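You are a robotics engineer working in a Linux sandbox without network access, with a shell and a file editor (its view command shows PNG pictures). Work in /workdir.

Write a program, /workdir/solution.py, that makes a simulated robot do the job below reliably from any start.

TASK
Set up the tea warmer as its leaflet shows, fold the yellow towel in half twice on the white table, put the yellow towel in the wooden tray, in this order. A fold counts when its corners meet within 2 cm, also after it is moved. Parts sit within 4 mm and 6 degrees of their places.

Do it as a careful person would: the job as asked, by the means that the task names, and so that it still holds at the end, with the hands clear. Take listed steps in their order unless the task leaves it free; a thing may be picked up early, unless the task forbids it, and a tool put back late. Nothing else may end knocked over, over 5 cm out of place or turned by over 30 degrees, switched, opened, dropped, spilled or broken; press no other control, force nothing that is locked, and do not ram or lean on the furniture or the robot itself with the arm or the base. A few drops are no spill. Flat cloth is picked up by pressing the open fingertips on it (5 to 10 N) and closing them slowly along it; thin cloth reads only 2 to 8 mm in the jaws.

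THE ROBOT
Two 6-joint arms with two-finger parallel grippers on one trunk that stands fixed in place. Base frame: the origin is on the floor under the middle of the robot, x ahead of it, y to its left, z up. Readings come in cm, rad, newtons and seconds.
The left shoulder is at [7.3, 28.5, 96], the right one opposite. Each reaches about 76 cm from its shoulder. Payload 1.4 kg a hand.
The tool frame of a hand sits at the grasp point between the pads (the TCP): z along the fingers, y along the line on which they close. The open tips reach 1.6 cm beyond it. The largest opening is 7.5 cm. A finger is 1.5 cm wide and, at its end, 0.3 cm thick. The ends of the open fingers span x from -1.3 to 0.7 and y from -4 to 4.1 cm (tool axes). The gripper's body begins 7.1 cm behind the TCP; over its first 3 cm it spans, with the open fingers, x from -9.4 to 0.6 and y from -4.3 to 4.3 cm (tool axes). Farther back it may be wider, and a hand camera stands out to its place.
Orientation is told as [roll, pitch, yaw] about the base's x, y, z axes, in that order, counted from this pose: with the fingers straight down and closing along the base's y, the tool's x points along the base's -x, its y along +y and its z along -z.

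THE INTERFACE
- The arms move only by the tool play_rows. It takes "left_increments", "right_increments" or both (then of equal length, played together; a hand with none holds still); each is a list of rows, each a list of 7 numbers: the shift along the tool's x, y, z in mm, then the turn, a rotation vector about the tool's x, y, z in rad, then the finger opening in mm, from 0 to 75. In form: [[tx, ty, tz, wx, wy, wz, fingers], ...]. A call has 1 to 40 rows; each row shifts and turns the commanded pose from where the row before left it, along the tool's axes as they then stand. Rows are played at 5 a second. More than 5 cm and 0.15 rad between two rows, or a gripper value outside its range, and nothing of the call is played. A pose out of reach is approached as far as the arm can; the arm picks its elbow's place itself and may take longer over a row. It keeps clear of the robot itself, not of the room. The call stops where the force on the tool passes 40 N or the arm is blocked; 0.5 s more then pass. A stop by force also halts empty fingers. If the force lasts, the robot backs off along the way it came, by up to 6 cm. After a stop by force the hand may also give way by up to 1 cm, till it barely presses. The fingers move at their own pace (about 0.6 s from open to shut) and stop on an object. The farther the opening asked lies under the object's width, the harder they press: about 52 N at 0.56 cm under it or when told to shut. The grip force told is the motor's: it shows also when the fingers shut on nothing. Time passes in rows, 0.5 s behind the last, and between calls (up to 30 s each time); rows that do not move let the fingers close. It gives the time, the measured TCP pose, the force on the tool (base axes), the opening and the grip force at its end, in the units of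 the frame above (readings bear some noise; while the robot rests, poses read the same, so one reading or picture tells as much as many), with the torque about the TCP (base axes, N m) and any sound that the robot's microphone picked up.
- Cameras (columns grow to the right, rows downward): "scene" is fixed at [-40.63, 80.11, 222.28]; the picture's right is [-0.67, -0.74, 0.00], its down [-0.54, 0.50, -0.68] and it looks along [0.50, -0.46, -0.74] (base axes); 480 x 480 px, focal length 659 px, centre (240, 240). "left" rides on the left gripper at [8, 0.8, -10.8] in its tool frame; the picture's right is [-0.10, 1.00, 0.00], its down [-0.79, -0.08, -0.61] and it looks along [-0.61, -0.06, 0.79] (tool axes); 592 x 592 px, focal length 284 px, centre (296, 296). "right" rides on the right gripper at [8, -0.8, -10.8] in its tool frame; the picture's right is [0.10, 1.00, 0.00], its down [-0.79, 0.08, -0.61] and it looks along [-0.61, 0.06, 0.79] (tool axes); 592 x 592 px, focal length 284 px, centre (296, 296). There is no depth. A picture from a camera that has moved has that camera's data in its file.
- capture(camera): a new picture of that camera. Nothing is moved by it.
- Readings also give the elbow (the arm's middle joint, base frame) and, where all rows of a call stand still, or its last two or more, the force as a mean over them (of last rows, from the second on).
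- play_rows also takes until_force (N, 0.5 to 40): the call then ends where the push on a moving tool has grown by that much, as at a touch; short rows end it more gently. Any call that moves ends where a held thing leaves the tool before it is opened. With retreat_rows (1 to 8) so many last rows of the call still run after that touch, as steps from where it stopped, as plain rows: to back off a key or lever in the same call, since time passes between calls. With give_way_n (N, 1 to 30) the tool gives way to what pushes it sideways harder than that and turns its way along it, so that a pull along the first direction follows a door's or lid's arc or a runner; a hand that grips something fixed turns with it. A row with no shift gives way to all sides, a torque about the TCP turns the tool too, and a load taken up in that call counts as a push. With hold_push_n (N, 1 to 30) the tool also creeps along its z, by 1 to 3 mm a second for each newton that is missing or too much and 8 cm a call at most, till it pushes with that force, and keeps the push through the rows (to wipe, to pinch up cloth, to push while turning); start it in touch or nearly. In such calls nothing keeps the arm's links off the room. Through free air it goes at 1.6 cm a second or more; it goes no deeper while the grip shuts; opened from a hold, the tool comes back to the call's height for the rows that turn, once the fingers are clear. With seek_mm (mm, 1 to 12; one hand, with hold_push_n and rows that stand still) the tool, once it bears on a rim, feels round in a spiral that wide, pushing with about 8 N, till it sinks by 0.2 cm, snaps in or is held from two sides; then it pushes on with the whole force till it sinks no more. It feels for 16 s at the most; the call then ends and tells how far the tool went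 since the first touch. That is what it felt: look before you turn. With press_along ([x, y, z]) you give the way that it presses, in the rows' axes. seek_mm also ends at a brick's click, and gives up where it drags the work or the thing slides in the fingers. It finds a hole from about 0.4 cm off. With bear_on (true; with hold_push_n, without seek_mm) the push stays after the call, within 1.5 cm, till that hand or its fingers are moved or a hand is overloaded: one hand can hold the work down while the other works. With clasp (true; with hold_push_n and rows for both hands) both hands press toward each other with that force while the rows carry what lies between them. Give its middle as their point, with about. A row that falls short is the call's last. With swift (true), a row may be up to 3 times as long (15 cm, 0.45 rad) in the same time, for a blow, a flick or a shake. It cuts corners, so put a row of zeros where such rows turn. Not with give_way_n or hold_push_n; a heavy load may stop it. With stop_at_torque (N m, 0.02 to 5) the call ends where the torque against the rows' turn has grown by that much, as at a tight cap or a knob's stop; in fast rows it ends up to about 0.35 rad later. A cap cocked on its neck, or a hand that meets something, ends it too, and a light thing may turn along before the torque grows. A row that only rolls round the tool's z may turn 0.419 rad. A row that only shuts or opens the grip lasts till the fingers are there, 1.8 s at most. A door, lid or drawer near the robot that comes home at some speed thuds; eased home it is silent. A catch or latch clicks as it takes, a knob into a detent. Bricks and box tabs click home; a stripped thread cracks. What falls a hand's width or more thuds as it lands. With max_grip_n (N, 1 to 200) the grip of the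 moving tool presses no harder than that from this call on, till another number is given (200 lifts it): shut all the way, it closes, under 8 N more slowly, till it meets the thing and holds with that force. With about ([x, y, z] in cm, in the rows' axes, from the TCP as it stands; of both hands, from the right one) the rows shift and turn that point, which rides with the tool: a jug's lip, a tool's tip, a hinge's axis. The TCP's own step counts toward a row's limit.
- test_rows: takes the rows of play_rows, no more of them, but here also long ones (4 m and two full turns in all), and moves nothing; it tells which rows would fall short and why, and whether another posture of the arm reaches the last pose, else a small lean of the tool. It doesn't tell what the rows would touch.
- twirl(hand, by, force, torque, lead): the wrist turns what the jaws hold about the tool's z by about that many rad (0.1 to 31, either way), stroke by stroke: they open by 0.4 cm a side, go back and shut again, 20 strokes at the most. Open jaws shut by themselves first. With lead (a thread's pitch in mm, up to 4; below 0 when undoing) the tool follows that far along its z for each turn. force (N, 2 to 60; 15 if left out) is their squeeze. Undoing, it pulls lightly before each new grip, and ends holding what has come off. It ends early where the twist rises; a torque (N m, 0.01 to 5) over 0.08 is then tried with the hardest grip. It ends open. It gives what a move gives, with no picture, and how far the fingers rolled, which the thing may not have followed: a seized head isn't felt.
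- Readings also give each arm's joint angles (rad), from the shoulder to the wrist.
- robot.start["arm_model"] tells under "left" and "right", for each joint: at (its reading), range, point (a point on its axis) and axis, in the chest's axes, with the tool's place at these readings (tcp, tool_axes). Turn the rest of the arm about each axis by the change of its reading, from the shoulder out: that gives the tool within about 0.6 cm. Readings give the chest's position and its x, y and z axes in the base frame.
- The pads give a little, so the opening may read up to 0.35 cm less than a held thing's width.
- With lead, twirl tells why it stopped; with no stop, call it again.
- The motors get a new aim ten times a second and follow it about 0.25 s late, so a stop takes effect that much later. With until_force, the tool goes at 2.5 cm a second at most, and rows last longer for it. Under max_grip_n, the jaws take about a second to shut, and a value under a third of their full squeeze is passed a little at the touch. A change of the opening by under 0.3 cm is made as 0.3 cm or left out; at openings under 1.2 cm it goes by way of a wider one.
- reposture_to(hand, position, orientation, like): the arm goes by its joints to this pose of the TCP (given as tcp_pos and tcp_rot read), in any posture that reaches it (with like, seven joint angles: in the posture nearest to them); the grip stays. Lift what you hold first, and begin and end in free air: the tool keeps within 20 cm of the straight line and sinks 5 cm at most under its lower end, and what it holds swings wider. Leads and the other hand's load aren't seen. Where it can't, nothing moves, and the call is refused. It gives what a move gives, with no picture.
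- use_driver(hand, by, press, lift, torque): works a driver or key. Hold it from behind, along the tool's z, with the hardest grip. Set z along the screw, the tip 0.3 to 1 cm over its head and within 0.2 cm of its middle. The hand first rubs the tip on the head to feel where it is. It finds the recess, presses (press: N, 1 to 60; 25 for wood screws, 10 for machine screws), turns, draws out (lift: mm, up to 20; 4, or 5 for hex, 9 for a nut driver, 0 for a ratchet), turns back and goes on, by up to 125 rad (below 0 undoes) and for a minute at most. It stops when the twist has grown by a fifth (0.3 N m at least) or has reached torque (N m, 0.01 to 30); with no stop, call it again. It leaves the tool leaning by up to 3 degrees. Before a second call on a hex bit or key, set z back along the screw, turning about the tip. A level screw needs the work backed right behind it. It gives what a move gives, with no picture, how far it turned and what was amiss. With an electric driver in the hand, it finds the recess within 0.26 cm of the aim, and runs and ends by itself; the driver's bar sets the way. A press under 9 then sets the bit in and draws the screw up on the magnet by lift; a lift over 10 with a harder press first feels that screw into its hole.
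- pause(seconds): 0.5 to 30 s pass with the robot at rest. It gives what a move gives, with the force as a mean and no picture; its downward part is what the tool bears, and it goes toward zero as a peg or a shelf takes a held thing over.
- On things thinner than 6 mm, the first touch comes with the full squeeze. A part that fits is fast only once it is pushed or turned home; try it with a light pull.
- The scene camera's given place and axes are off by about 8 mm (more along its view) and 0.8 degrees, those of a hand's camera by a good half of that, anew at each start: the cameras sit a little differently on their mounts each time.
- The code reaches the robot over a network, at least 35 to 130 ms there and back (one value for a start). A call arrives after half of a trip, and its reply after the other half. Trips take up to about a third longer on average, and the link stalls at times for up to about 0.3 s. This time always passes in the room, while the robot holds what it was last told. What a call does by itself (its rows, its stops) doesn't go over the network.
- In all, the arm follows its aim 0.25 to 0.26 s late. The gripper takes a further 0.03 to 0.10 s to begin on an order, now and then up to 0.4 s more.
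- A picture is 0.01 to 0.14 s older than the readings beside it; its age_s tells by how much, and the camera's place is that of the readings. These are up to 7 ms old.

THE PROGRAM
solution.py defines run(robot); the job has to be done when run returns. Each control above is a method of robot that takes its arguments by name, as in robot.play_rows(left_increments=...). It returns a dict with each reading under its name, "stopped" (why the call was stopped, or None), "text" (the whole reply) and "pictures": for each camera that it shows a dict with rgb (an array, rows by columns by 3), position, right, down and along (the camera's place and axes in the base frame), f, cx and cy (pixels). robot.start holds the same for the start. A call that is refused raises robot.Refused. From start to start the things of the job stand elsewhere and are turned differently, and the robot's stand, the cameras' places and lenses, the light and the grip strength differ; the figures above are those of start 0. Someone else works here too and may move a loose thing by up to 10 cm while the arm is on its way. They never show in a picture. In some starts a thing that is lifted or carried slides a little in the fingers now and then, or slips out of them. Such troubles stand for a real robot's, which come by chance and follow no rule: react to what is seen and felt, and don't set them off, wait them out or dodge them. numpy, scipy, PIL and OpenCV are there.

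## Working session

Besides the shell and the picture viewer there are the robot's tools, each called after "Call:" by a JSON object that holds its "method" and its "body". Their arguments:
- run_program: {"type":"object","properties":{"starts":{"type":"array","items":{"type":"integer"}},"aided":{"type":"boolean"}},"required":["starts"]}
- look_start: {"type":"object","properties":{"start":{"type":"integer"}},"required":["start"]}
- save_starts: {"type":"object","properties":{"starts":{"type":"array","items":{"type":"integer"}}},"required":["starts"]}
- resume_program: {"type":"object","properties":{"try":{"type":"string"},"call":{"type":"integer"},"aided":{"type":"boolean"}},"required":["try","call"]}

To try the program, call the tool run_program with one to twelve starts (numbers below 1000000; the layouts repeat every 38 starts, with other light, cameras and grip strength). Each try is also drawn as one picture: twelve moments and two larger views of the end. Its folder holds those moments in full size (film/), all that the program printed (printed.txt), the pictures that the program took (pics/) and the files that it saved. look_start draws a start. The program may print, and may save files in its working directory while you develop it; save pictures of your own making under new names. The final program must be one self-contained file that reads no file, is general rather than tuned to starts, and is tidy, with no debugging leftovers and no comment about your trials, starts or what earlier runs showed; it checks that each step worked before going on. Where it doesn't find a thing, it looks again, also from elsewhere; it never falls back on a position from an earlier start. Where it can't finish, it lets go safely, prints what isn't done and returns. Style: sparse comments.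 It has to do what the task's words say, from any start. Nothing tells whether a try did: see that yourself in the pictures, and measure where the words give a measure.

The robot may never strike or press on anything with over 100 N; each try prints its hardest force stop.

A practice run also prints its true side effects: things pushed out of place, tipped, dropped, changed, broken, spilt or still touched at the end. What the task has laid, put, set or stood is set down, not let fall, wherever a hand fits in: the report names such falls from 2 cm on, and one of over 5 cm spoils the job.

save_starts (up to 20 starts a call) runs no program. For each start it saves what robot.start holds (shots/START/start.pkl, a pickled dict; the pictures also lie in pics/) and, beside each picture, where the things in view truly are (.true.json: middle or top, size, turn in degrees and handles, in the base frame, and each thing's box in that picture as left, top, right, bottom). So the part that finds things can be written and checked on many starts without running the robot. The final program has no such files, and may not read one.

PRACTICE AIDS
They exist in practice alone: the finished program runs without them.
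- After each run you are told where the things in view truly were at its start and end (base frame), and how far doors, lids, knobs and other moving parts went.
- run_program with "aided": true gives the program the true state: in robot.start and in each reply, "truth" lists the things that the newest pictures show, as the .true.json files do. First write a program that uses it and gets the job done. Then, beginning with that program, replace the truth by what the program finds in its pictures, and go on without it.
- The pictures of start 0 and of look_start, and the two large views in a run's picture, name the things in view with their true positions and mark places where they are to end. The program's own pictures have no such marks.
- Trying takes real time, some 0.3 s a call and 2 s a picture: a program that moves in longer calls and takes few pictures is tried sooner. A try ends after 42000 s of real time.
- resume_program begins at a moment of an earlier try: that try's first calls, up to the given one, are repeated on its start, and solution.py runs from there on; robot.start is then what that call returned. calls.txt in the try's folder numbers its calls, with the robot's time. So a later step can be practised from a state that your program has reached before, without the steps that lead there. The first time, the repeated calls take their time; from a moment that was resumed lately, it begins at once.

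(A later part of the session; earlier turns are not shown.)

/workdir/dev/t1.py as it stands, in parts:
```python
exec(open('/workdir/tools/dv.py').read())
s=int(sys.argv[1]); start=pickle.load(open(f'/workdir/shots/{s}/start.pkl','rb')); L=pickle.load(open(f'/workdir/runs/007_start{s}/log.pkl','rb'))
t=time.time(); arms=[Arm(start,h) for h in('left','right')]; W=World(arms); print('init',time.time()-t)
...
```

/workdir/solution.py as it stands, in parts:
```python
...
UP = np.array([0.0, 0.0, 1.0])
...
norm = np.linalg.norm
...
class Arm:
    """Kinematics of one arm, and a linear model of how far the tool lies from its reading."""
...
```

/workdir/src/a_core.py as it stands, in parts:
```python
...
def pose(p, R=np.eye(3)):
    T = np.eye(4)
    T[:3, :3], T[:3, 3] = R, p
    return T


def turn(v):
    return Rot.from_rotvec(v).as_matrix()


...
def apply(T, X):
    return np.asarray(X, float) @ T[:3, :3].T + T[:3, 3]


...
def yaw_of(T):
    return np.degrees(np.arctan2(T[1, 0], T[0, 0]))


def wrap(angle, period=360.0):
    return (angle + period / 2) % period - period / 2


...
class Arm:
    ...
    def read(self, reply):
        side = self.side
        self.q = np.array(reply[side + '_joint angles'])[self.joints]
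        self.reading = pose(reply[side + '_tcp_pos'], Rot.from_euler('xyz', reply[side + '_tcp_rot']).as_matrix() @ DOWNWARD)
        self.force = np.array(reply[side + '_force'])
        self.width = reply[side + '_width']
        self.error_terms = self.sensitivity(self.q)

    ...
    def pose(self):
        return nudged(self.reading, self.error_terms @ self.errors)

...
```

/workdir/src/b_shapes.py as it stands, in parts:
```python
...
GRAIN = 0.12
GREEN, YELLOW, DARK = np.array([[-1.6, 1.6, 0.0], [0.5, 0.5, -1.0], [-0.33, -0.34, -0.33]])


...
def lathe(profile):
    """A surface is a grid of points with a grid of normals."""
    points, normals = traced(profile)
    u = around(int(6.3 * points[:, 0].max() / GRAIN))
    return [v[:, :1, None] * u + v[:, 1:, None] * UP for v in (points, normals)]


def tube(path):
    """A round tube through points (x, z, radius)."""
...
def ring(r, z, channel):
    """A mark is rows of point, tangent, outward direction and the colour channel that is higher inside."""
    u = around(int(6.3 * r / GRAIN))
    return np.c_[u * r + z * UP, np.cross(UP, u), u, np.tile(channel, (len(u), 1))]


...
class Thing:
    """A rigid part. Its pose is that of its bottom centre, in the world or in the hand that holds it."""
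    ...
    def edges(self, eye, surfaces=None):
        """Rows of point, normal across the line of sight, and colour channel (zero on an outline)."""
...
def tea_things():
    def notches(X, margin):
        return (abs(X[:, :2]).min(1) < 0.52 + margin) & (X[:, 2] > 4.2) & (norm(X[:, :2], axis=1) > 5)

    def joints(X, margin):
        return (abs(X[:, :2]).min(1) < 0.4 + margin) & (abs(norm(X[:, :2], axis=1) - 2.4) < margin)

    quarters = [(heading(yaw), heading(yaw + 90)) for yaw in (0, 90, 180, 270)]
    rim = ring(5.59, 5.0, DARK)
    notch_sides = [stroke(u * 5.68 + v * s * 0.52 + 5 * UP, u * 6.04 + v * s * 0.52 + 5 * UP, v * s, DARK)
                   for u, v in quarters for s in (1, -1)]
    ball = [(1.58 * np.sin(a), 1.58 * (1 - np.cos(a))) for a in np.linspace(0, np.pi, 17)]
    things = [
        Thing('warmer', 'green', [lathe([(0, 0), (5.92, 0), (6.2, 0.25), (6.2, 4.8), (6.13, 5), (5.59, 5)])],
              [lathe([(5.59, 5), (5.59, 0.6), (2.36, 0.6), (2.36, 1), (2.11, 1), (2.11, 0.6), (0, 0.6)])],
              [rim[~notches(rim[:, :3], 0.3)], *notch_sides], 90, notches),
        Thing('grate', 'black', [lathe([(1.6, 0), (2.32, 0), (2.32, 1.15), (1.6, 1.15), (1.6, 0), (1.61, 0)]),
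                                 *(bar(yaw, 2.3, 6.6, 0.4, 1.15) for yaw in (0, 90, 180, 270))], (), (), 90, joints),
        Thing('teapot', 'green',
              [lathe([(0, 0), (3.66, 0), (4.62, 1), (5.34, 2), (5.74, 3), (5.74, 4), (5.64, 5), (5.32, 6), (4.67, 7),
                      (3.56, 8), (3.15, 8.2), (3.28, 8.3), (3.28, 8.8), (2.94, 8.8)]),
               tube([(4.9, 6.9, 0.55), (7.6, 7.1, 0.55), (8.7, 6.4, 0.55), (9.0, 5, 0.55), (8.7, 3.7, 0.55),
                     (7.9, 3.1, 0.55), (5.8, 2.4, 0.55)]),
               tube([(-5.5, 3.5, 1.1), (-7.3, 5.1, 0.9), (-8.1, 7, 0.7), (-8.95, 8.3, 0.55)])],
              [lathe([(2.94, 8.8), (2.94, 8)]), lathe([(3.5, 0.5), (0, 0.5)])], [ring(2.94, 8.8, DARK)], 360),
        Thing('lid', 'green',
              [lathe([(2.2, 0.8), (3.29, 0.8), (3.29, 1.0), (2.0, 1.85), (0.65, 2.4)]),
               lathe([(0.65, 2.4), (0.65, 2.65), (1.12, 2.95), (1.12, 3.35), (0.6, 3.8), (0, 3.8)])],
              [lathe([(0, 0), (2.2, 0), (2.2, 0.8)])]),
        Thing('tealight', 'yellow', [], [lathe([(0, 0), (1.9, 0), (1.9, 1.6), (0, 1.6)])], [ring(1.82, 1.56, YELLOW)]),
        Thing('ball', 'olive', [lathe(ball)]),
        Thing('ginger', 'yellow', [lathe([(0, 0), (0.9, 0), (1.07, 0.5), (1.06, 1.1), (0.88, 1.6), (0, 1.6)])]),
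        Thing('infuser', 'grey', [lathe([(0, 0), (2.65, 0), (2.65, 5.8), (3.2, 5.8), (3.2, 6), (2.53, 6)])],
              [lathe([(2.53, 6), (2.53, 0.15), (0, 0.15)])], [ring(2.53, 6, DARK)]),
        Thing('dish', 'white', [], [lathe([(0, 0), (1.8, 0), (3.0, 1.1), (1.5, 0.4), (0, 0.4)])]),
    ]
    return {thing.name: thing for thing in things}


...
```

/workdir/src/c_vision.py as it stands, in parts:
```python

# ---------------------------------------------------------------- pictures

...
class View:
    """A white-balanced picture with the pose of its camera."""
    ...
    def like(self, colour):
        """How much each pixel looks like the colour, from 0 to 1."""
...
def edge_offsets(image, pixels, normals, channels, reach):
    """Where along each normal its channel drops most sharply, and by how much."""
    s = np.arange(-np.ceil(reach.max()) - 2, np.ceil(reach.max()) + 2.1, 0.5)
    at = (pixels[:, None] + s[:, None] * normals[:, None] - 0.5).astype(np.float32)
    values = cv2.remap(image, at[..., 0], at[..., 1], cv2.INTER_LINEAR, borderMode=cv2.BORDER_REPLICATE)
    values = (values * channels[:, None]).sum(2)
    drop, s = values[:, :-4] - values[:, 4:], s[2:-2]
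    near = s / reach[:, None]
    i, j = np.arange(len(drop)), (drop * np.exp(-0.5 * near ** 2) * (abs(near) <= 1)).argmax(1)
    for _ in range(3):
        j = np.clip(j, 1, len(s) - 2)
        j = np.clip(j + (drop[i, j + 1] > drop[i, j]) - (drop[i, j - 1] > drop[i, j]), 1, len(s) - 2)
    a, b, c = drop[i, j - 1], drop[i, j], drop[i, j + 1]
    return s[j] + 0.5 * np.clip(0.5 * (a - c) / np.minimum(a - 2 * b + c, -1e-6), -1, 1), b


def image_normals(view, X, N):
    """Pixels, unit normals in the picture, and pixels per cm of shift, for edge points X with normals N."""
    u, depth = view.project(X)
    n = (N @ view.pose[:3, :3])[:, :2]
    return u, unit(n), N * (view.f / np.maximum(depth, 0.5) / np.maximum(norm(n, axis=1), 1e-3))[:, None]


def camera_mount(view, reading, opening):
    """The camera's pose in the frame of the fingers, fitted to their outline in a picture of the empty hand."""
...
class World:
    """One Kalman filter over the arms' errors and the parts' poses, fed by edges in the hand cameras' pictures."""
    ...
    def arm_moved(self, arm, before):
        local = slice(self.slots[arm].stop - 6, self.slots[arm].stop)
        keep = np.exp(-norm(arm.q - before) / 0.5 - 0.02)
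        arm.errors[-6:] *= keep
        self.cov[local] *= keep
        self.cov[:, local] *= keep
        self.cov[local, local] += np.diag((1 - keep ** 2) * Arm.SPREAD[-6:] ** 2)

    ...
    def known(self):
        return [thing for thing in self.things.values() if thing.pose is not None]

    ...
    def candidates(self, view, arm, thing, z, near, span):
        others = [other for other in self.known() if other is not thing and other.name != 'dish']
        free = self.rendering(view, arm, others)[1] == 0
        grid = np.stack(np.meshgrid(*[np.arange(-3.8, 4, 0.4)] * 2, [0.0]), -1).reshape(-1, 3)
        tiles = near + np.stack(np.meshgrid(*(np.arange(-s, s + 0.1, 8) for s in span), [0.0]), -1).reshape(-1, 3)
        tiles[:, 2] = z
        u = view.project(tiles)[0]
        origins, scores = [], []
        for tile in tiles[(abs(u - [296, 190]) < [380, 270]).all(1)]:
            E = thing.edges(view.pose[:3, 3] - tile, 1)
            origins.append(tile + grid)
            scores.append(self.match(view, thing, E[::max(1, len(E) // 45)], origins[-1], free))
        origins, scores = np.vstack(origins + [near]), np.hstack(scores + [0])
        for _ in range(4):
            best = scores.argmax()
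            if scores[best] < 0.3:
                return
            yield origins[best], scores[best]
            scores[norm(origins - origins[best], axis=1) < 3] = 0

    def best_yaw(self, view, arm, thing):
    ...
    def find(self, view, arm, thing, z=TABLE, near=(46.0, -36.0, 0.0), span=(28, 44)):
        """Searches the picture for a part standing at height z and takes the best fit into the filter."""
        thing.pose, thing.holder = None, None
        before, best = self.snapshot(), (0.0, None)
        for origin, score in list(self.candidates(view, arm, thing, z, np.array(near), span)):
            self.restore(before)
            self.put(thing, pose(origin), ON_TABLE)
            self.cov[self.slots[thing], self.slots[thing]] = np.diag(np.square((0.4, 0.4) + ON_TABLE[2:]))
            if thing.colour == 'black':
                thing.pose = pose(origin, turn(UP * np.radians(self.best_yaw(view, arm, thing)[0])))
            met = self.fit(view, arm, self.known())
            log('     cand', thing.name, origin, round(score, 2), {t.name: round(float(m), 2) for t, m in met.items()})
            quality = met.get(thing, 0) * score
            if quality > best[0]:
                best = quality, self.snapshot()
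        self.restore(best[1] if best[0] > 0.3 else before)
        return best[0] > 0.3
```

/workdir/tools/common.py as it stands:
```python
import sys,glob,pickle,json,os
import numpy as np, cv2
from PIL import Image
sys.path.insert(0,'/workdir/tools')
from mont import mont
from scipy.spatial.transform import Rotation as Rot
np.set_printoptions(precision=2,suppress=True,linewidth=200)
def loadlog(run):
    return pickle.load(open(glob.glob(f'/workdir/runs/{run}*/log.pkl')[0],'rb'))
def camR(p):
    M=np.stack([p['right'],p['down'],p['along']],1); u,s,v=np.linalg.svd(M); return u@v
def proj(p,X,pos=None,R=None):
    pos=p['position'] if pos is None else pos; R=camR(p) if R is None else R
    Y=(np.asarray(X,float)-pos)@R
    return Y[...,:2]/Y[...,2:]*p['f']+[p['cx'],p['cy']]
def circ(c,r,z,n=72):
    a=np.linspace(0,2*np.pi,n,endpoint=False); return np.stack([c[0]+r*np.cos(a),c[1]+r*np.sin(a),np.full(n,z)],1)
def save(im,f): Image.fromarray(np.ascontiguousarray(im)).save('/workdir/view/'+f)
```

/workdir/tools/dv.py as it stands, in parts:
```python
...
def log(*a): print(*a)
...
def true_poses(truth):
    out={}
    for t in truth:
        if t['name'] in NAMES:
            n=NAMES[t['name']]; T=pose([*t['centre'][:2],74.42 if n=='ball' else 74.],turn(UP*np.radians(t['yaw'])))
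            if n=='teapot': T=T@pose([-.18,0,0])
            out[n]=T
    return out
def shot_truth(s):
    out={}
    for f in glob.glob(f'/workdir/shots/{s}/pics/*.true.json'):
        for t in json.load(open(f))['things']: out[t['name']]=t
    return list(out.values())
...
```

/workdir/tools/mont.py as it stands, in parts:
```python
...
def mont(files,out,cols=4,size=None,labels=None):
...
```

View /workdir/view/m.png

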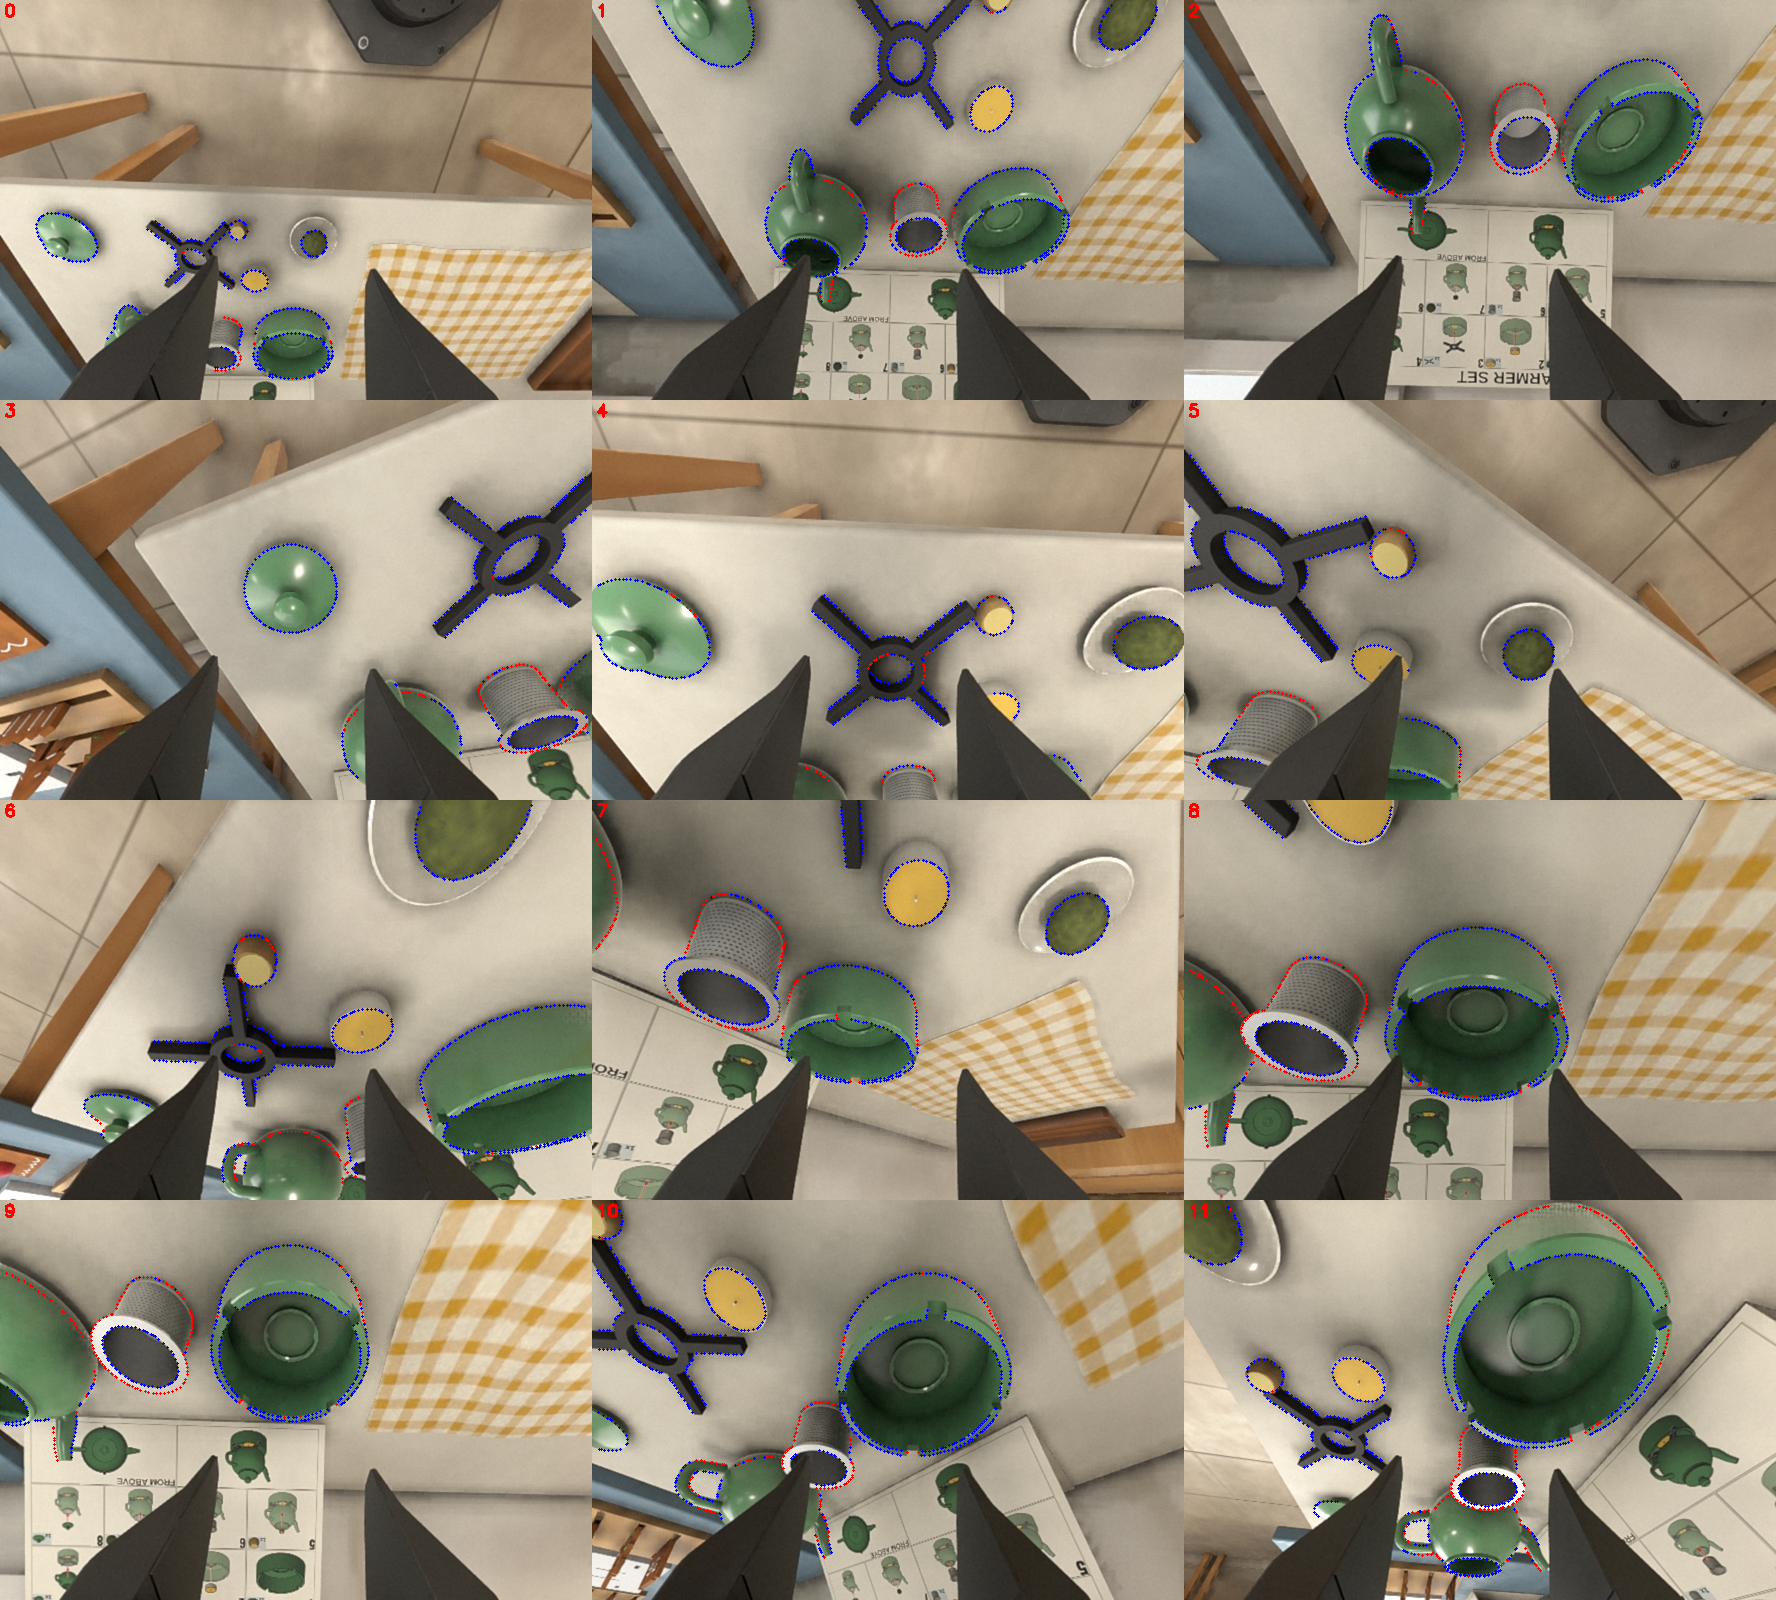

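```bash
cd /workdir; cat > dev/t2.py <<'E'
exec(open('/workdir/tools/dv.py').read())
acc={}; crops=[]
for s,runs in((8,['007_start8']),(2,['007_start2']),(34,['007_start34']),(12,['007_start12']),(17,['005_start17'])):
    start=pickle.load(open(f'/workdir/shots/{s}/start.pkl','rb')); L=sum((pickle.load(open(f'/workdir/runs/{r}/log.pkl','rb')) for r in runs),[])
    arms=[Arm(start,h) for h in('left','right')]; W=World(arms); a=arms[1]
    a.mount,q=camera_mount(View(start['pictures']['right'],None),a.reading,a.width)
    for n,T in true_poses(shot_truth(s)).items():
        if not(s==12 and n=='teapot'): W.put(W.things[n],T,(.05,.05,.02,.002,.002,.01))
    for k,(c,r,l) in enumerate(L):
        if c!='right': continue
        q=a.q; a.read(l); W.arm_moved(a,q); v=View(r['pictures'][c],a.white); a.white=v.white
        met=W.fit(v,a,W.known())
        for th,E in v.edges.items():
            T=th.place; u,n,A=image_normals(v,apply(T,E[:,:3]),E[:,3:6]@T[:3,:3].T); ch=E[:,6:].copy()
            e,b=edge_offsets(v.image,u,n,ch,np.full(len(E),6.))
            if th.name=='infuser':
                e2,b2=edge_offsets(v.image,u,n,-ch,np.full(len(E),6.)); e=np.where(b2>b,e2,e); b=np.maximum(b,b2)
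                if k in(2,7,9,12) and len(crops)<18:
                    c0=u.mean(0).astype(int).clip(75,510); crops.append(cv2.resize(v.rgb[c0[1]-75:c0[1]+75,c0[0]-75:c0[0]+75],(300,300),interpolation=cv2.INTER_CUBIC))
            acc.setdefault(th.name,[]).append(np.c_[E[:,:6],e/norm(A,axis=1),b,norm(A,axis=1)])
    print(s,{t.name:tuple((t.pose[:2,3]-true_poses(shot_truth(s))[t.name][:2,3]).round(2).tolist()) for t in W.known()},[round(wrap(yaw_of(W.things[n].pose)-yaw_of(true_poses(shot_truth(s))[n])),2) for n in('warmer','grate','teapot') if W.things[n].pose is not None])
pickle.dump(acc,open('/workdir/dev/acc.pkl','wb'))
for n,A in acc.items():
    A=np.vstack(A); A=A[(A[:,7]>.05)&(A[:,8]>11)]; r=norm(A[:,:2],axis=1); print(n)
    key=np.c_[np.round(A[:,2]*1)/1,np.round(r/.7)*.7*np.where((r>5.8)&(n=='teapot'),np.sign(A[:,0]),1)] if n!='grate' else np.c_[np.round(A[:,2]),np.round(r/2)*2]
    if n=='teapot': key[(r>5.8),1]=np.round(key[r>5.8,1]/2)*2
    print('  '+' '.join(f'[z{k[0]:.0f} r{k[1]:.1f} {np.median(A[m,6]):+.2f}±{np.median(abs(A[m,6]-np.median(A[m,6]))):.2f}]' for k in np.unique(key,axis=0) for m in [(key==k).all(1)] if m.sum()>40))
mont(crops,'/workdir/view/m.png',6)
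E
python dev/t2.py
```

```text
8 {'warmer': (0.1, 0.05), 'grate': (-0.01, -0.0), 'teapot': (0.01, -0.08), 'lid': (-0.04, -0.06), 'tealight': (0.04, 0.06), 'ball': (-0.03, 0.09), 'ginger': (-0.06, 0.0), 'infuser': (0.05, -0.02), 'dish': (0.0, 0.0)} [np.float64(-0.09), np.float64(-0.11), np.float64(0.32)]
2 {'warmer': (0.01, 0.06), 'grate': (-0.03, -0.01), 'teapot': (-0.01, -0.09), 'lid': (0.01, -0.11), 'tealight': (-0.01, 0.05), 'ball': (-0.07, 0.03), 'ginger': (-0.07, 0.07), 'infuser': (-0.02, -0.01), 'dish': (0.0, 0.0)} [np.float64(0.06), np.float64(-0.02), np.float64(0.09)]
34 {'warmer': (0.07, 0.04), 'grate': (0.0, 0.03), 'teapot': (-0.02, -0.05), 'lid': (-0.04, -0.08), 'tealight': (0.02, 0.0), 'ball': (-0.06, 0.03), 'ginger': (0.03, 0.05), 'infuser': (0.06, -0.0), 'dish': (0.0, 0.0)} [np.float64(-0.03), np.float64(0.43), np.float64(-0.04)]
12 {'warmer': (0.07, 0.01), 'grate': (-0.03, 0.01), 'lid': (-0.03, -0.06), 'tealight': (0.04, 0.05), 'ball': (-0.04, 0.04), 'ginger': (-0.06, 0.01), 'infuser': (0.04, -0.02), 'dish': (0.0, 0.0)} [np.float64(-0.08), np.float64(0.28)]
17 {'warmer': (-0.02, 0.04), 'grate': (-0.07, 0.04), 'teapot': (0.02, -0.03), 'lid': (0.05, -0.04), 'tealight': (0.05, -0.01), 'ball': (-0.0, -0.02), 'ginger': (0.01, 0.02), 'infuser': (0.01, -0.01), 'dish': (0.0, 0.0)} [np.float64(-0.9), np.float64(-0.02), np.float64(-0.06)]
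warmer
  [z0 r5.6 -0.02±0.01] [z0 r6.3 -0.00±0.02] [z1 r6.3 -0.18±0.16] [z2 r6.3 -0.13±0.09] [z3 r6.3 -0.10±0.08] [z4 r6.3 -0.03±0.04] [z5 r5.6 -0.01±0.04] [z5 r6.3 +0.01±0.02]
grate
  [z0 r2.0 -0.01±0.01] [z0 r4.0 -0.02±0.01] [z0 r6.0 -0.02±0.01] [z1 r2.0 -0.01±0.01] [z1 r4.0 -0.02±0.01] [z1 r6.0 -0.02±0.01]
teapot
  [z2 r5.6 +0.29±0.04] [z3 r5.6 +0.02±0.05] [z3 r8.0 -0.04±0.04] [z4 r5.6 +0.01±0.03] [z4 r10.0 -0.01±0.02] [z5 r-8.0 -0.08±0.04] [z5 r5.6 +0.00±0.02] [z5 r10.0 -0.01±0.02] [z6 r-8.0 -0.10±0.05] [z6 r5.6 +0.00±0.02] [z6 r10.0 -0.01±0.01] [z7 r-8.0 -0.10±0.05] [z7 r4.9 -0.02±0.04] [z7 r8.0 -0.01±0.01] [z8 r-8.0 -0.09±0.05] [z9 r2.8 +0.01±0.01] [z9 r3.5 +0.01±0.02]
lid
  [z1 r3.5 +0.00±0.01]
tealight
  [z2 r2.1 +0.00±0.01]
ball
  [z0 r1.4 +0.03±0.02] [z1 r1.4 +0.02±0.02] [z2 r1.4 +0.01±0.01] [z3 r0.7 +0.01±0.01] [z3 r1.4 +0.01±0.01]
ginger
  [z0 r0.7 +0.02±0.03] [z0 r1.4 +0.01±0.02] [z1 r1.4 -0.00±0.03] [z2 r0.7 +0.01±0.03]
infuser
  [z0 r2.8 -0.17±0.09] [z1 r2.8 -0.01±0.02] [z2 r2.8 -0.02±0.03] [z3 r2.8 -0.05±0.05] [z4 r2.8 -0.05±0.04] [z6 r2.8 -0.00±0.01] [z6 r3.5 -0.03±0.05]
```

View /workdir/view/m.png

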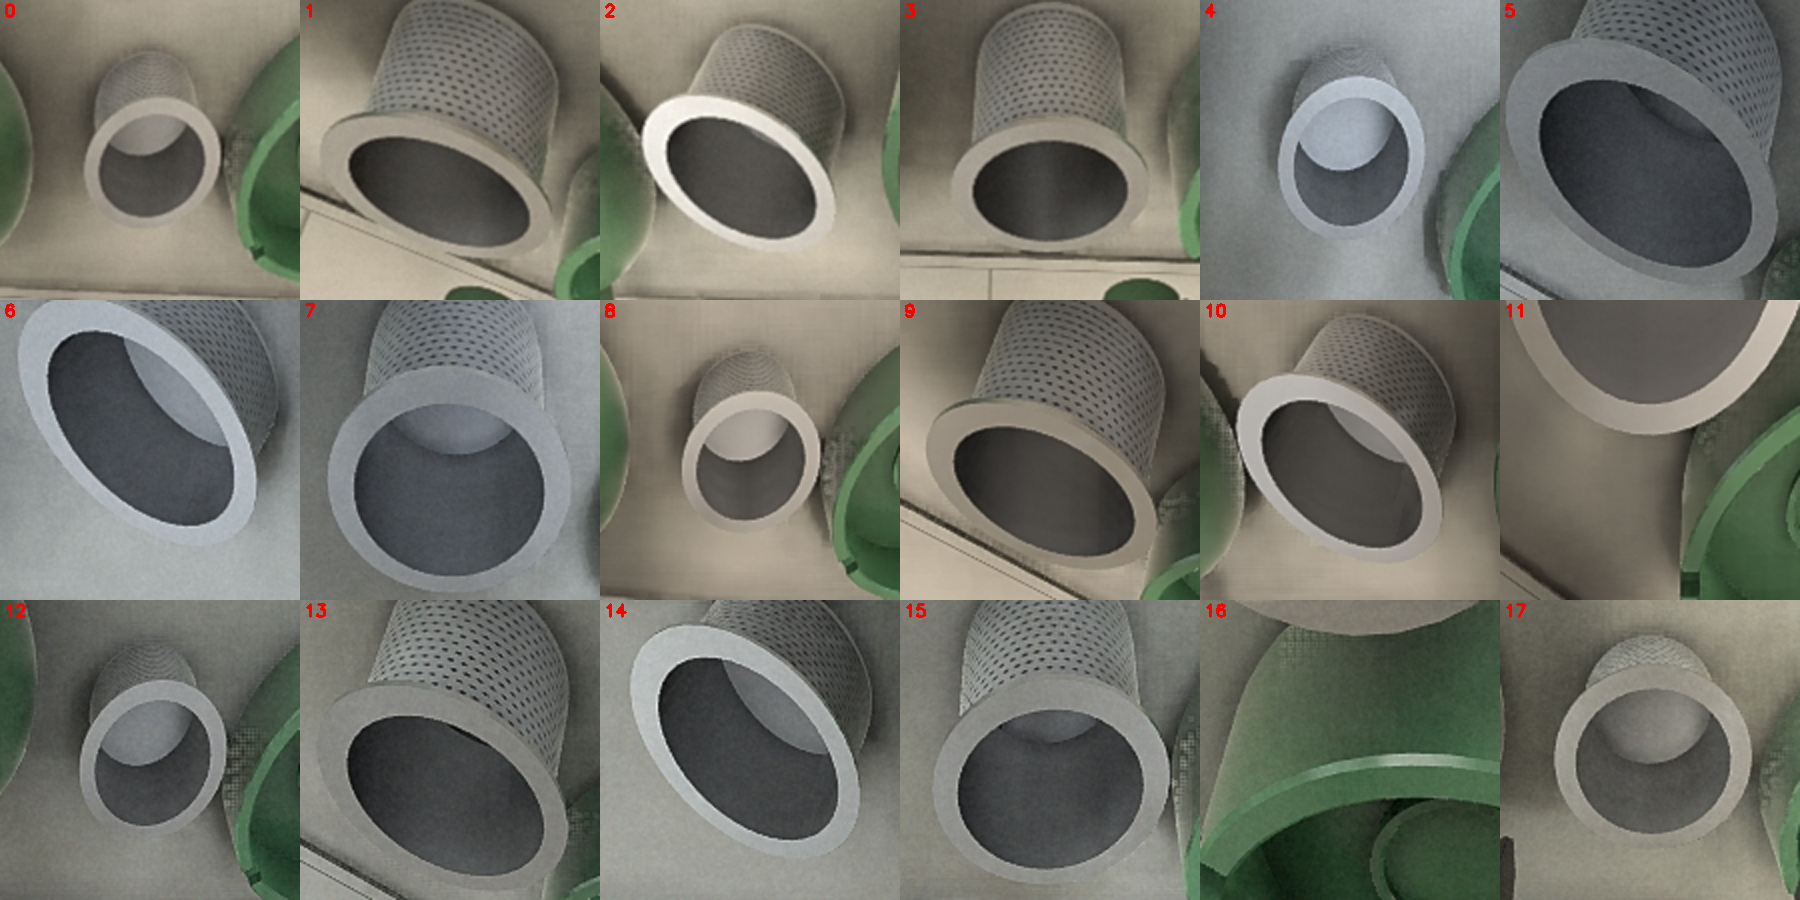

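```bash
cd /workdir; python - <<'E'
p='/workdir/src/b_shapes.py'; s=open(p).read()
s=s.replace("""GREEN, YELLOW, DARK = np.array([[-1.6, 1.6, 0.0], [0.5, 0.5, -1.0], [-0.33, -0.34, -0.33]])""",
"""GREEN, YELLOW, DARK = np.array([[-1.6, 1.6, 0.0], [0.5, 0.5, -1.0], [-0.33, -0.34, -0.33]])
EITHER = -DARK  # a step in brightness, whichever way""")
s=s.replace("(4.62, 1), (5.34, 2), (5.74, 3), (5.74, 4)","(5.0, 1), (5.62, 2), (5.76, 3), (5.75, 4)")
s=s.replace("tube([(-5.5, 3.5, 1.1), (-7.3, 5.1, 0.9), (-8.1, 7, 0.7), (-8.95, 8.3, 0.55)])","tube([(-5.5, 3.5, 1.02), (-7.3, 5.1, 0.8), (-8.1, 7, 0.6), (-8.95, 8.3, 0.47)])")
s=s.replace("""        Thing('infuser', 'grey', [lathe([(0, 0), (2.65, 0), (2.65, 5.8), (3.2, 5.8), (3.2, 6), (2.53, 6)])],
              [lathe([(2.53, 6), (2.53, 0.15), (0, 0.15)])], [ring(2.53, 6, DARK)]),""",
"""        Thing('infuser', 'grey', [],
              [lathe([(0, 0), (2.63, 0), (2.63, 5.8), (3.2, 5.8), (3.2, 6), (2.53, 6), (2.53, 0.15), (0, 0.15)])],
              [ring(2.53, 6, DARK), ring(3.19, 6, EITHER)]),""")
s=s.replace("""        return (abs(X[:, :2]).min(1) < 0.52 + margin) & (X[:, 2] > 4.2) & (norm(X[:, :2], axis=1) > 5)
""","""        glossy_side = (abs(X[:, 2] - 2.5) < 2.1) & (margin > 0)
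        return glossy_side | (abs(X[:, :2]).min(1) < 0.52 + margin) & (X[:, 2] > 4.2) & (norm(X[:, :2], axis=1) > 5)
""")
s=s.replace("(5.92, 0), (6.2, 0.25)","(5.9, 0), (6.19, 0.25)").replace("6.6, 0.4, 1.15","6.6, 0.385, 1.15")
s=s.replace("ball = [(1.58 * np.sin(a), 1.58 * (1 - np.cos(a)))","ball = [(1.6 * np.sin(a), 1.6 * (1 - np.cos(a)))")
open(p,'w').write(s)
p='/workdir/src/c_vision.py'; s=open(p).read()
s=s.replace("""    drop, s = values[:, :-4] - values[:, 4:], s[2:-2]
""","""    drop, s = values[:, :-4] - values[:, 4:], s[2:-2]
    drop = np.where((channels > 0).all(1, keepdims=True), abs(drop), drop)
""")
s=s.replace("""            origins.append(tile + grid)
""","""            E = E[~(E[:, 6:] > 0).all(1)]
            origins.append(tile + grid)
""")
s=s.replace("""            if thing.colour == 'black':
                thing.pose = pose(origin, turn(UP * np.radians(self.best_yaw(view, arm, thing)[0])))
""","""            if thing.symmetry:
                thing.pose = pose(origin, turn(UP * np.radians(self.best_yaw(view, arm, thing)[0])))
""")
open(p,'w').write(s)
E
cat > dev/t3.py <<'E'
exec(open('/workdir/tools/dv.py').read())
def log(*a): pass
ims=[]
for s,run,ks in((8,'007_start8',(1,15,2)),(2,'007_start2',(1,15,2)),(34,'007_start34',(1,15,2)),(12,'007_start12',(1,15,2))):
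  for k in ks:
    start=pickle.load(open(f'/workdir/shots/{s}/start.pkl','rb')); L=pickle.load(open(f'/workdir/runs/{run}/log.pkl','rb'))
    arms=[Arm(start,h) for h in('left','right')]; W=World(arms); a=arms[1]
    v=View(start['pictures']['right'],None); a.mount,q=camera_mount(v,a.reading,a.width); a.white=v.white
    c,r,l=L[k]; a.read(l); v=View(r['pictures'][c],a.white); TP=true_poses(r['truth']); out=[]; t=time.time()
    for n,th in W.things.items():
        if n=='dish': continue
        z=74.42 if n=='ball' else 74
        C=[(round(float(sc),2),round(float(norm(o-TP[n][:3,3])),1) if n in TP else -1) for o,sc in W.candidates(v,a,th,z,np.array([46.,-36,0]),(28,44))]
        ok=W.find(v,a,th,z)
        out.append(f"   {n}: {C} {'FOUND' if ok else '-'} "+(f"{(th.pose[:2,3]-TP[n][:2,3])} {wrap(yaw_of(th.pose)-yaw_of(TP[n]),th.symmetry) if th.symmetry else 0:.1f}" if ok and n in TP else ''))
    print(s,k,time.time()-t); print('\n'.join(out))
    if k==1: ims+=[v.rgb[:400]]+[cv2.cvtColor((v.like(c)[:400]*255).astype(np.uint8),cv2.COLOR_GRAY2RGB) for c in('green','yellow','olive','black','grey')]
mont(ims,'/workdir/view/m.png',6,320)
E
python dev/t3.py
```

```text
8 1 7.5590293407440186
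   warmer: [(0.52, 2.1), (0.36, 22.7), (0.31, 26.8)] FOUND [-1.64 -0.42] 2.3
   grate: [(0.69, 1.6), (0.41, 5.0), (0.36, 2.2), (0.35, 3.5)] FOUND [-1.09 -1.22] 2.6
   teapot: [(0.52, 6.2), (0.5, 0.9), (0.39, 19.2), (0.37, 21.0)] FOUND [-0.46 -0.69] 3.1
   lid: [(0.77, 1.8), (0.74, 44.6), (0.55, 36.5), (0.36, 33.4)] FOUND [-0.2  -1.62] 0.0
   tealight: [(0.93, 1.8), (0.47, 45.3), (0.45, 34.6), (0.44, 38.0)] FOUND [-1.38 -1.15] 0.0
   ball: [(0.8, 2.5)] FOUND [-1.92 -1.47] 0.0
   ginger: [(0.69, 47.3), (0.55, 29.5), (0.54, 42.5), (0.53, 17.3)] FOUND [23.58 16.76] 0.0
   infuser: [(0.96, 1.1), (0.42, 30.5), (0.41, 17.6), (0.36, 11.4)] FOUND [-1.   -0.55] 0.0
8 15 5.972712516784668
   warmer: [(0.61, 2.0), (0.33, 24.5), (0.31, 24.9)] FOUND [-1.66 -0.08] 30.2
   grate: [(0.37, 2.9)] - 
   teapot: [(0.59, 0.9), (0.36, 5.2), (0.35, 8.4), (0.35, 16.9)] FOUND [-0.48 -0.55] 2.8
   lid: [(0.83, 1.8), (0.43, 44.0), (0.43, 34.6), (0.42, 40.1)] FOUND [-0.16 -1.55] 0.0
   tealight: [(0.99, 1.8), (0.46, 42.4), (0.42, 34.0), (0.42, 44.4)] FOUND [-1.36 -1.11] 0.0
   ball: [] - 
   ginger: [(0.61, 47.3), (0.59, 28.9), (0.39, 31.8), (0.39, 39.9)] FOUND [23.34 16.51] 0.0
   infuser: [(0.79, 1.1), (0.47, 21.9), (0.43, 25.9), (0.42, 17.8)] FOUND [-0.98 -0.53] 0.0
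8 2 5.537537574768066
   warmer: [(0.59, 3.0), (0.43, 22.3)] FOUND [-2.47 -0.76] 34.9
   grate: [] - 
   teapot: [(0.51, 0.9), (0.38, 7.4)] FOUND [-0.32 -0.83] 6.0
   lid: [(0.79, 34.4), (0.48, 42.6), (0.37, 39.3)] FOUND [33.74  6.38] 0.0
   tealight: [(0.52, 45.6), (0.47, 36.9), (0.44, 26.7), (0.42, 31.9)] FOUND [ 15.38 -42.82] 0.0
   ball: [] - 
   ginger: [(0.58, 28.6), (0.53, 44.5), (0.5, 25.8), (0.49, 19.0)] FOUND [19.75 15.98] 0.0
   infuser: [(0.9, 1.7), (0.5, 22.9), (0.35, 47.0), (0.35, 10.2)] FOUND [-1.28 -0.91] 0.0
2 1 8.969627618789673
   warmer: [(0.54, 1.3), (0.49, 28.5), (0.32, 28.8)] FOUND [ 0.91 -0.71] 15.1
   grate: [(0.75, 0.8), (0.35, 3.0), (0.34, 4.0), (0.33, 3.2)] FOUND [ 0.47 -0.66] -0.9
   teapot: [(0.56, 1.4), (0.43, 10.7), (0.38, 24.6), (0.34, 17.8)] FOUND [ 0.57 -1.07] -0.4
   lid: [(0.75, 1.4), (0.72, 48.1), (0.67, 38.8), (0.46, 35.7)] FOUND [ 0.62 -0.99] 0.0
   tealight: [(1.0, 1.0), (0.63, 48.6), (0.44, 41.7), (0.42, 8.9)] FOUND [ 0.71 -0.72] 0.0
   ball: [(0.8, 1.0)] FOUND [ 0.68 -0.68] 0.0
   ginger: [(0.96, 0.7), (0.77, 50.8), (0.59, 47.4), (0.56, 30.7)] FOUND [ 0.57 -0.69] 0.0
   infuser: [(0.85, 1.3), (0.41, 36.7), (0.4, 19.7), (0.4, 18.0)] FOUND [ 0.74 -0.85] 0.0
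2 15 8.858968257904053
   warmer: [(0.56, 0.5), (0.44, 29.3), (0.35, 29.0)] FOUND [ 0.23 -0.39] -0.9
   grate: [(0.52, 0.3), (0.4, 3.8), (0.36, 3.8), (0.35, 4.1)] FOUND [-0.06 -0.3 ] -0.9
   teapot: [(0.62, 0.9), (0.4, 9.8), (0.35, 23.6), (0.33, 6.7)] FOUND [ 0.08 -0.65] -0.2
   lid: [(0.6, 39.9), (0.51, 48.3), (0.43, 37.6), (0.39, 40.9)] - 
   tealight: [(1.0, 0.4), (0.46, 40.6), (0.45, 38.1), (0.44, 41.5)] FOUND [ 0.23 -0.35] 0.0
   ball: [(0.84, 0.4)] FOUND [ 0.25 -0.3 ] 0.0
   ginger: [(0.54, 30.2), (0.53, 46.3), (0.52, 32.9), (0.51, 31.5)] FOUND [29.74 13.16] 0.0
   infuser: [(0.68, 0.4), (0.6, 17.7), (0.42, 33.1), (0.36, 25.7)] FOUND [ 0.24 -0.45] 0.0
2 2 5.89283299446106
   warmer: [(0.59, 27.8), (0.55, 1.1)] FOUND [ 0.93 -0.4 ] -3.1
   grate: [] - 
   teapot: [(0.53, 1.0), (0.37, 11.4)] FOUND [-0.44 -0.59] -2.2
   lid: [(0.85, 35.3), (0.44, 43.2), (0.4, 46.2)] FOUND [34.3   8.22] 0.0
   tealight: [(0.45, 43.9), (0.42, 34.6), (0.42, 38.8), (0.38, 29.3)] FOUND [20.63 28.  ] 0.0
   ball: [] - 
   ginger: [(0.61, 49.1), (0.58, 28.7), (0.57, 31.6), (0.52, 23.4)] FOUND [25.11 12.6 ] 0.0
   infuser: [(0.77, 0.7), (0.5, 29.0), (0.45, 26.3), (0.44, 25.4)] FOUND [ 0.47 -0.53] 0.0
34 1 9.512937068939209
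   warmer: [(0.51, 1.2), (0.37, 22.9), (0.33, 28.1)] FOUND [-0.51 -0.69] -0.8
   grate: [(0.83, 1.0), (0.49, 4.8), (0.4, 3.0), (0.34, 3.8)] FOUND [-0.79 -0.62] -0.1
   teapot: [(0.54, 6.7), (0.51, 1.3), (0.43, 18.7), (0.41, 20.6)] FOUND [-0.65 -1.01] -0.5
   lid: [(0.97, 0.9), (0.78, 44.0), (0.55, 35.1), (0.36, 40.3)] FOUND [-0.7  -0.87] 0.0
   tealight: [(1.0, 0.9), (0.62, 46.5), (0.41, 20.1), (0.4, 36.0)] FOUND [-0.55 -0.7 ] 0.0
   ball: [(0.64, 1.1)] FOUND [-0.67 -0.66] 0.0
   ginger: [(0.99, 1.1), (0.72, 38.7), (0.61, 34.8), (0.56, 28.2)] FOUND [-0.59 -0.75] 0.0
   infuser: [(0.94, 0.9), (0.42, 18.5), (0.39, 19.3), (0.36, 51.7)] FOUND [-0.54 -0.78] 0.0
34 15 4.665482521057129
   warmer: [(0.73, 0.4), (0.36, 26.1)] FOUND [-0.32 -0.06] -1.7
   grate: [] - 
   teapot: [(0.43, 8.0), (0.43, 2.1)] FOUND [-0.37 -1.17] 0.4
   lid: [(0.51, 41.7), (0.49, 34.7), (0.44, 31.6), (0.34, 39.4)] - 
   tealight: [(0.35, 37.3)] - 
   ball: [] - 
   ginger: [(0.63, 24.6), (0.59, 30.8), (0.58, 28.7), (0.52, 26.8)] - 
   infuser: [(0.98, 0.7), (0.42, 19.9), (0.42, 21.6), (0.4, 41.7)] FOUND [-0.3  -0.83] 0.0
34 2 5.309024095535278
   warmer: [(0.64, 1.8), (0.52, 22.5)] FOUND [-1.01 -1.05] 7.0
   grate: [] - 
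   teapot: [(0.53, 1.2), (0.41, 8.7)] FOUND [-0.25 -1.18] 1.9
   lid: [(0.83, 32.9), (0.45, 42.3), (0.37, 39.3)] FOUND [32.31  6.48] 0.0
   tealight: [(0.43, 42.8), (0.42, 41.0), (0.41, 34.3), (0.38, 29.6)] FOUND [17.03 30.03] 0.0
   ball: [] - 
   ginger: [(0.62, 25.7), (0.6, 36.9), (0.52, 27.6), (0.52, 23.7)] FOUND [13.85 21.06] 0.0
   infuser: [(0.83, 1.3), (0.37, 22.9), (0.31, 26.2), (0.31, 11.4)] FOUND [-0.52 -1.07] 0.0
12 1 9.680911779403687
   warmer: [(0.59, 1.1), (0.38, 22.9), (0.34, 27.7)] FOUND [-0.38 -0.62] -0.5
   grate: [(0.67, 0.7), (0.4, 3.4), (0.37, 4.2), (0.36, 3.3)] FOUND [-0.63 -0.46] -0.4
   teapot: [(0.58, 0.9), (0.45, 9.0), (0.4, 19.6)] FOUND [-0.42 -0.78] -0.7
   lid: [(0.66, 37.1), (0.58, 46.4), (0.57, 0.9), (0.43, 43.1)] FOUND [-0.44 -0.77] 0.0
   tealight: [(1.0, 0.7), (0.61, 47.8), (0.48, 38.5), (0.44, 43.0)] FOUND [-0.43 -0.53] 0.0
   ball: [(0.93, 0.7)] FOUND [-0.49 -0.54] 0.0
   ginger: [(0.73, 45.1), (0.52, 43.3), (0.49, 33.0), (0.49, 40.7)] FOUND [26.33 18.96] 0.0
   infuser: [(1.0, 0.8), (0.44, 20.0), (0.41, 34.6), (0.37, 6.2)] FOUND [-0.29 -0.62] 0.0
12 15 10.48261046409607
   warmer: [(0.56, 1.1), (0.42, 31.2), (0.31, 29.0), (0.3, 27.1)] FOUND [-0.37 -0.6 ] -0.5
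   grate: [(0.45, 3.3), (0.45, 0.7), (0.36, 3.0), (0.3, 4.4)] FOUND [-0.63 -0.44] -0.6
   teapot: [(0.49, 1.1), (0.42, 26.5), (0.4, 6.4), (0.33, 13.4)] FOUND [-0.63 -0.77] -0.3
   lid: [(0.61, 38.6), (0.54, 46.7), (0.44, 43.4), (0.43, 35.6)] FOUND [37.52 27.39] 0.0
   tealight: [(1.0, 0.7), (0.44, 37.8), (0.4, 23.5), (0.38, 18.7)] FOUND [-0.41 -0.5 ] 0.0
   ball: [] - 
   ginger: [(0.54, 35.1), (0.53, 43.6), (0.49, 32.0), (0.49, 34.4)] FOUND [29.52 18.64] 0.0
   infuser: [(0.93, 0.8), (0.42, 30.2), (0.41, 31.6), (0.39, 23.9)] FOUND [-0.36 -0.58] 0.0
12 2 7.414082765579224
   warmer: [(0.63, 1.1), (0.63, 23.1)] FOUND [-0.43 -0.66] -0.4
   grate: [] - 
   teapot: [(0.46, 0.9), (0.38, 10.6), (0.34, 3.0), (0.31, 19.1)] FOUND [-0.4  -0.85] 179.0
   lid: [(0.81, 34.9), (0.47, 42.1), (0.44, 45.1)] FOUND [34.29  7.16] 0.0
   tealight: [(0.46, 26.2), (0.45, 43.3), (0.44, 35.9), (0.44, 41.4)] FOUND [14.19 22.03] 0.0
   ball: [] - 
   ginger: [(0.6, 30.5), (0.56, 44.5), (0.51, 33.1), (0.48, 33.5)] FOUND [23.74 18.52] 0.0
   infuser: [(0.89, 0.8), (0.53, 28.1), (0.51, 33.3), (0.49, 34.3)] FOUND [-0.36 -0.66] 0.0
```

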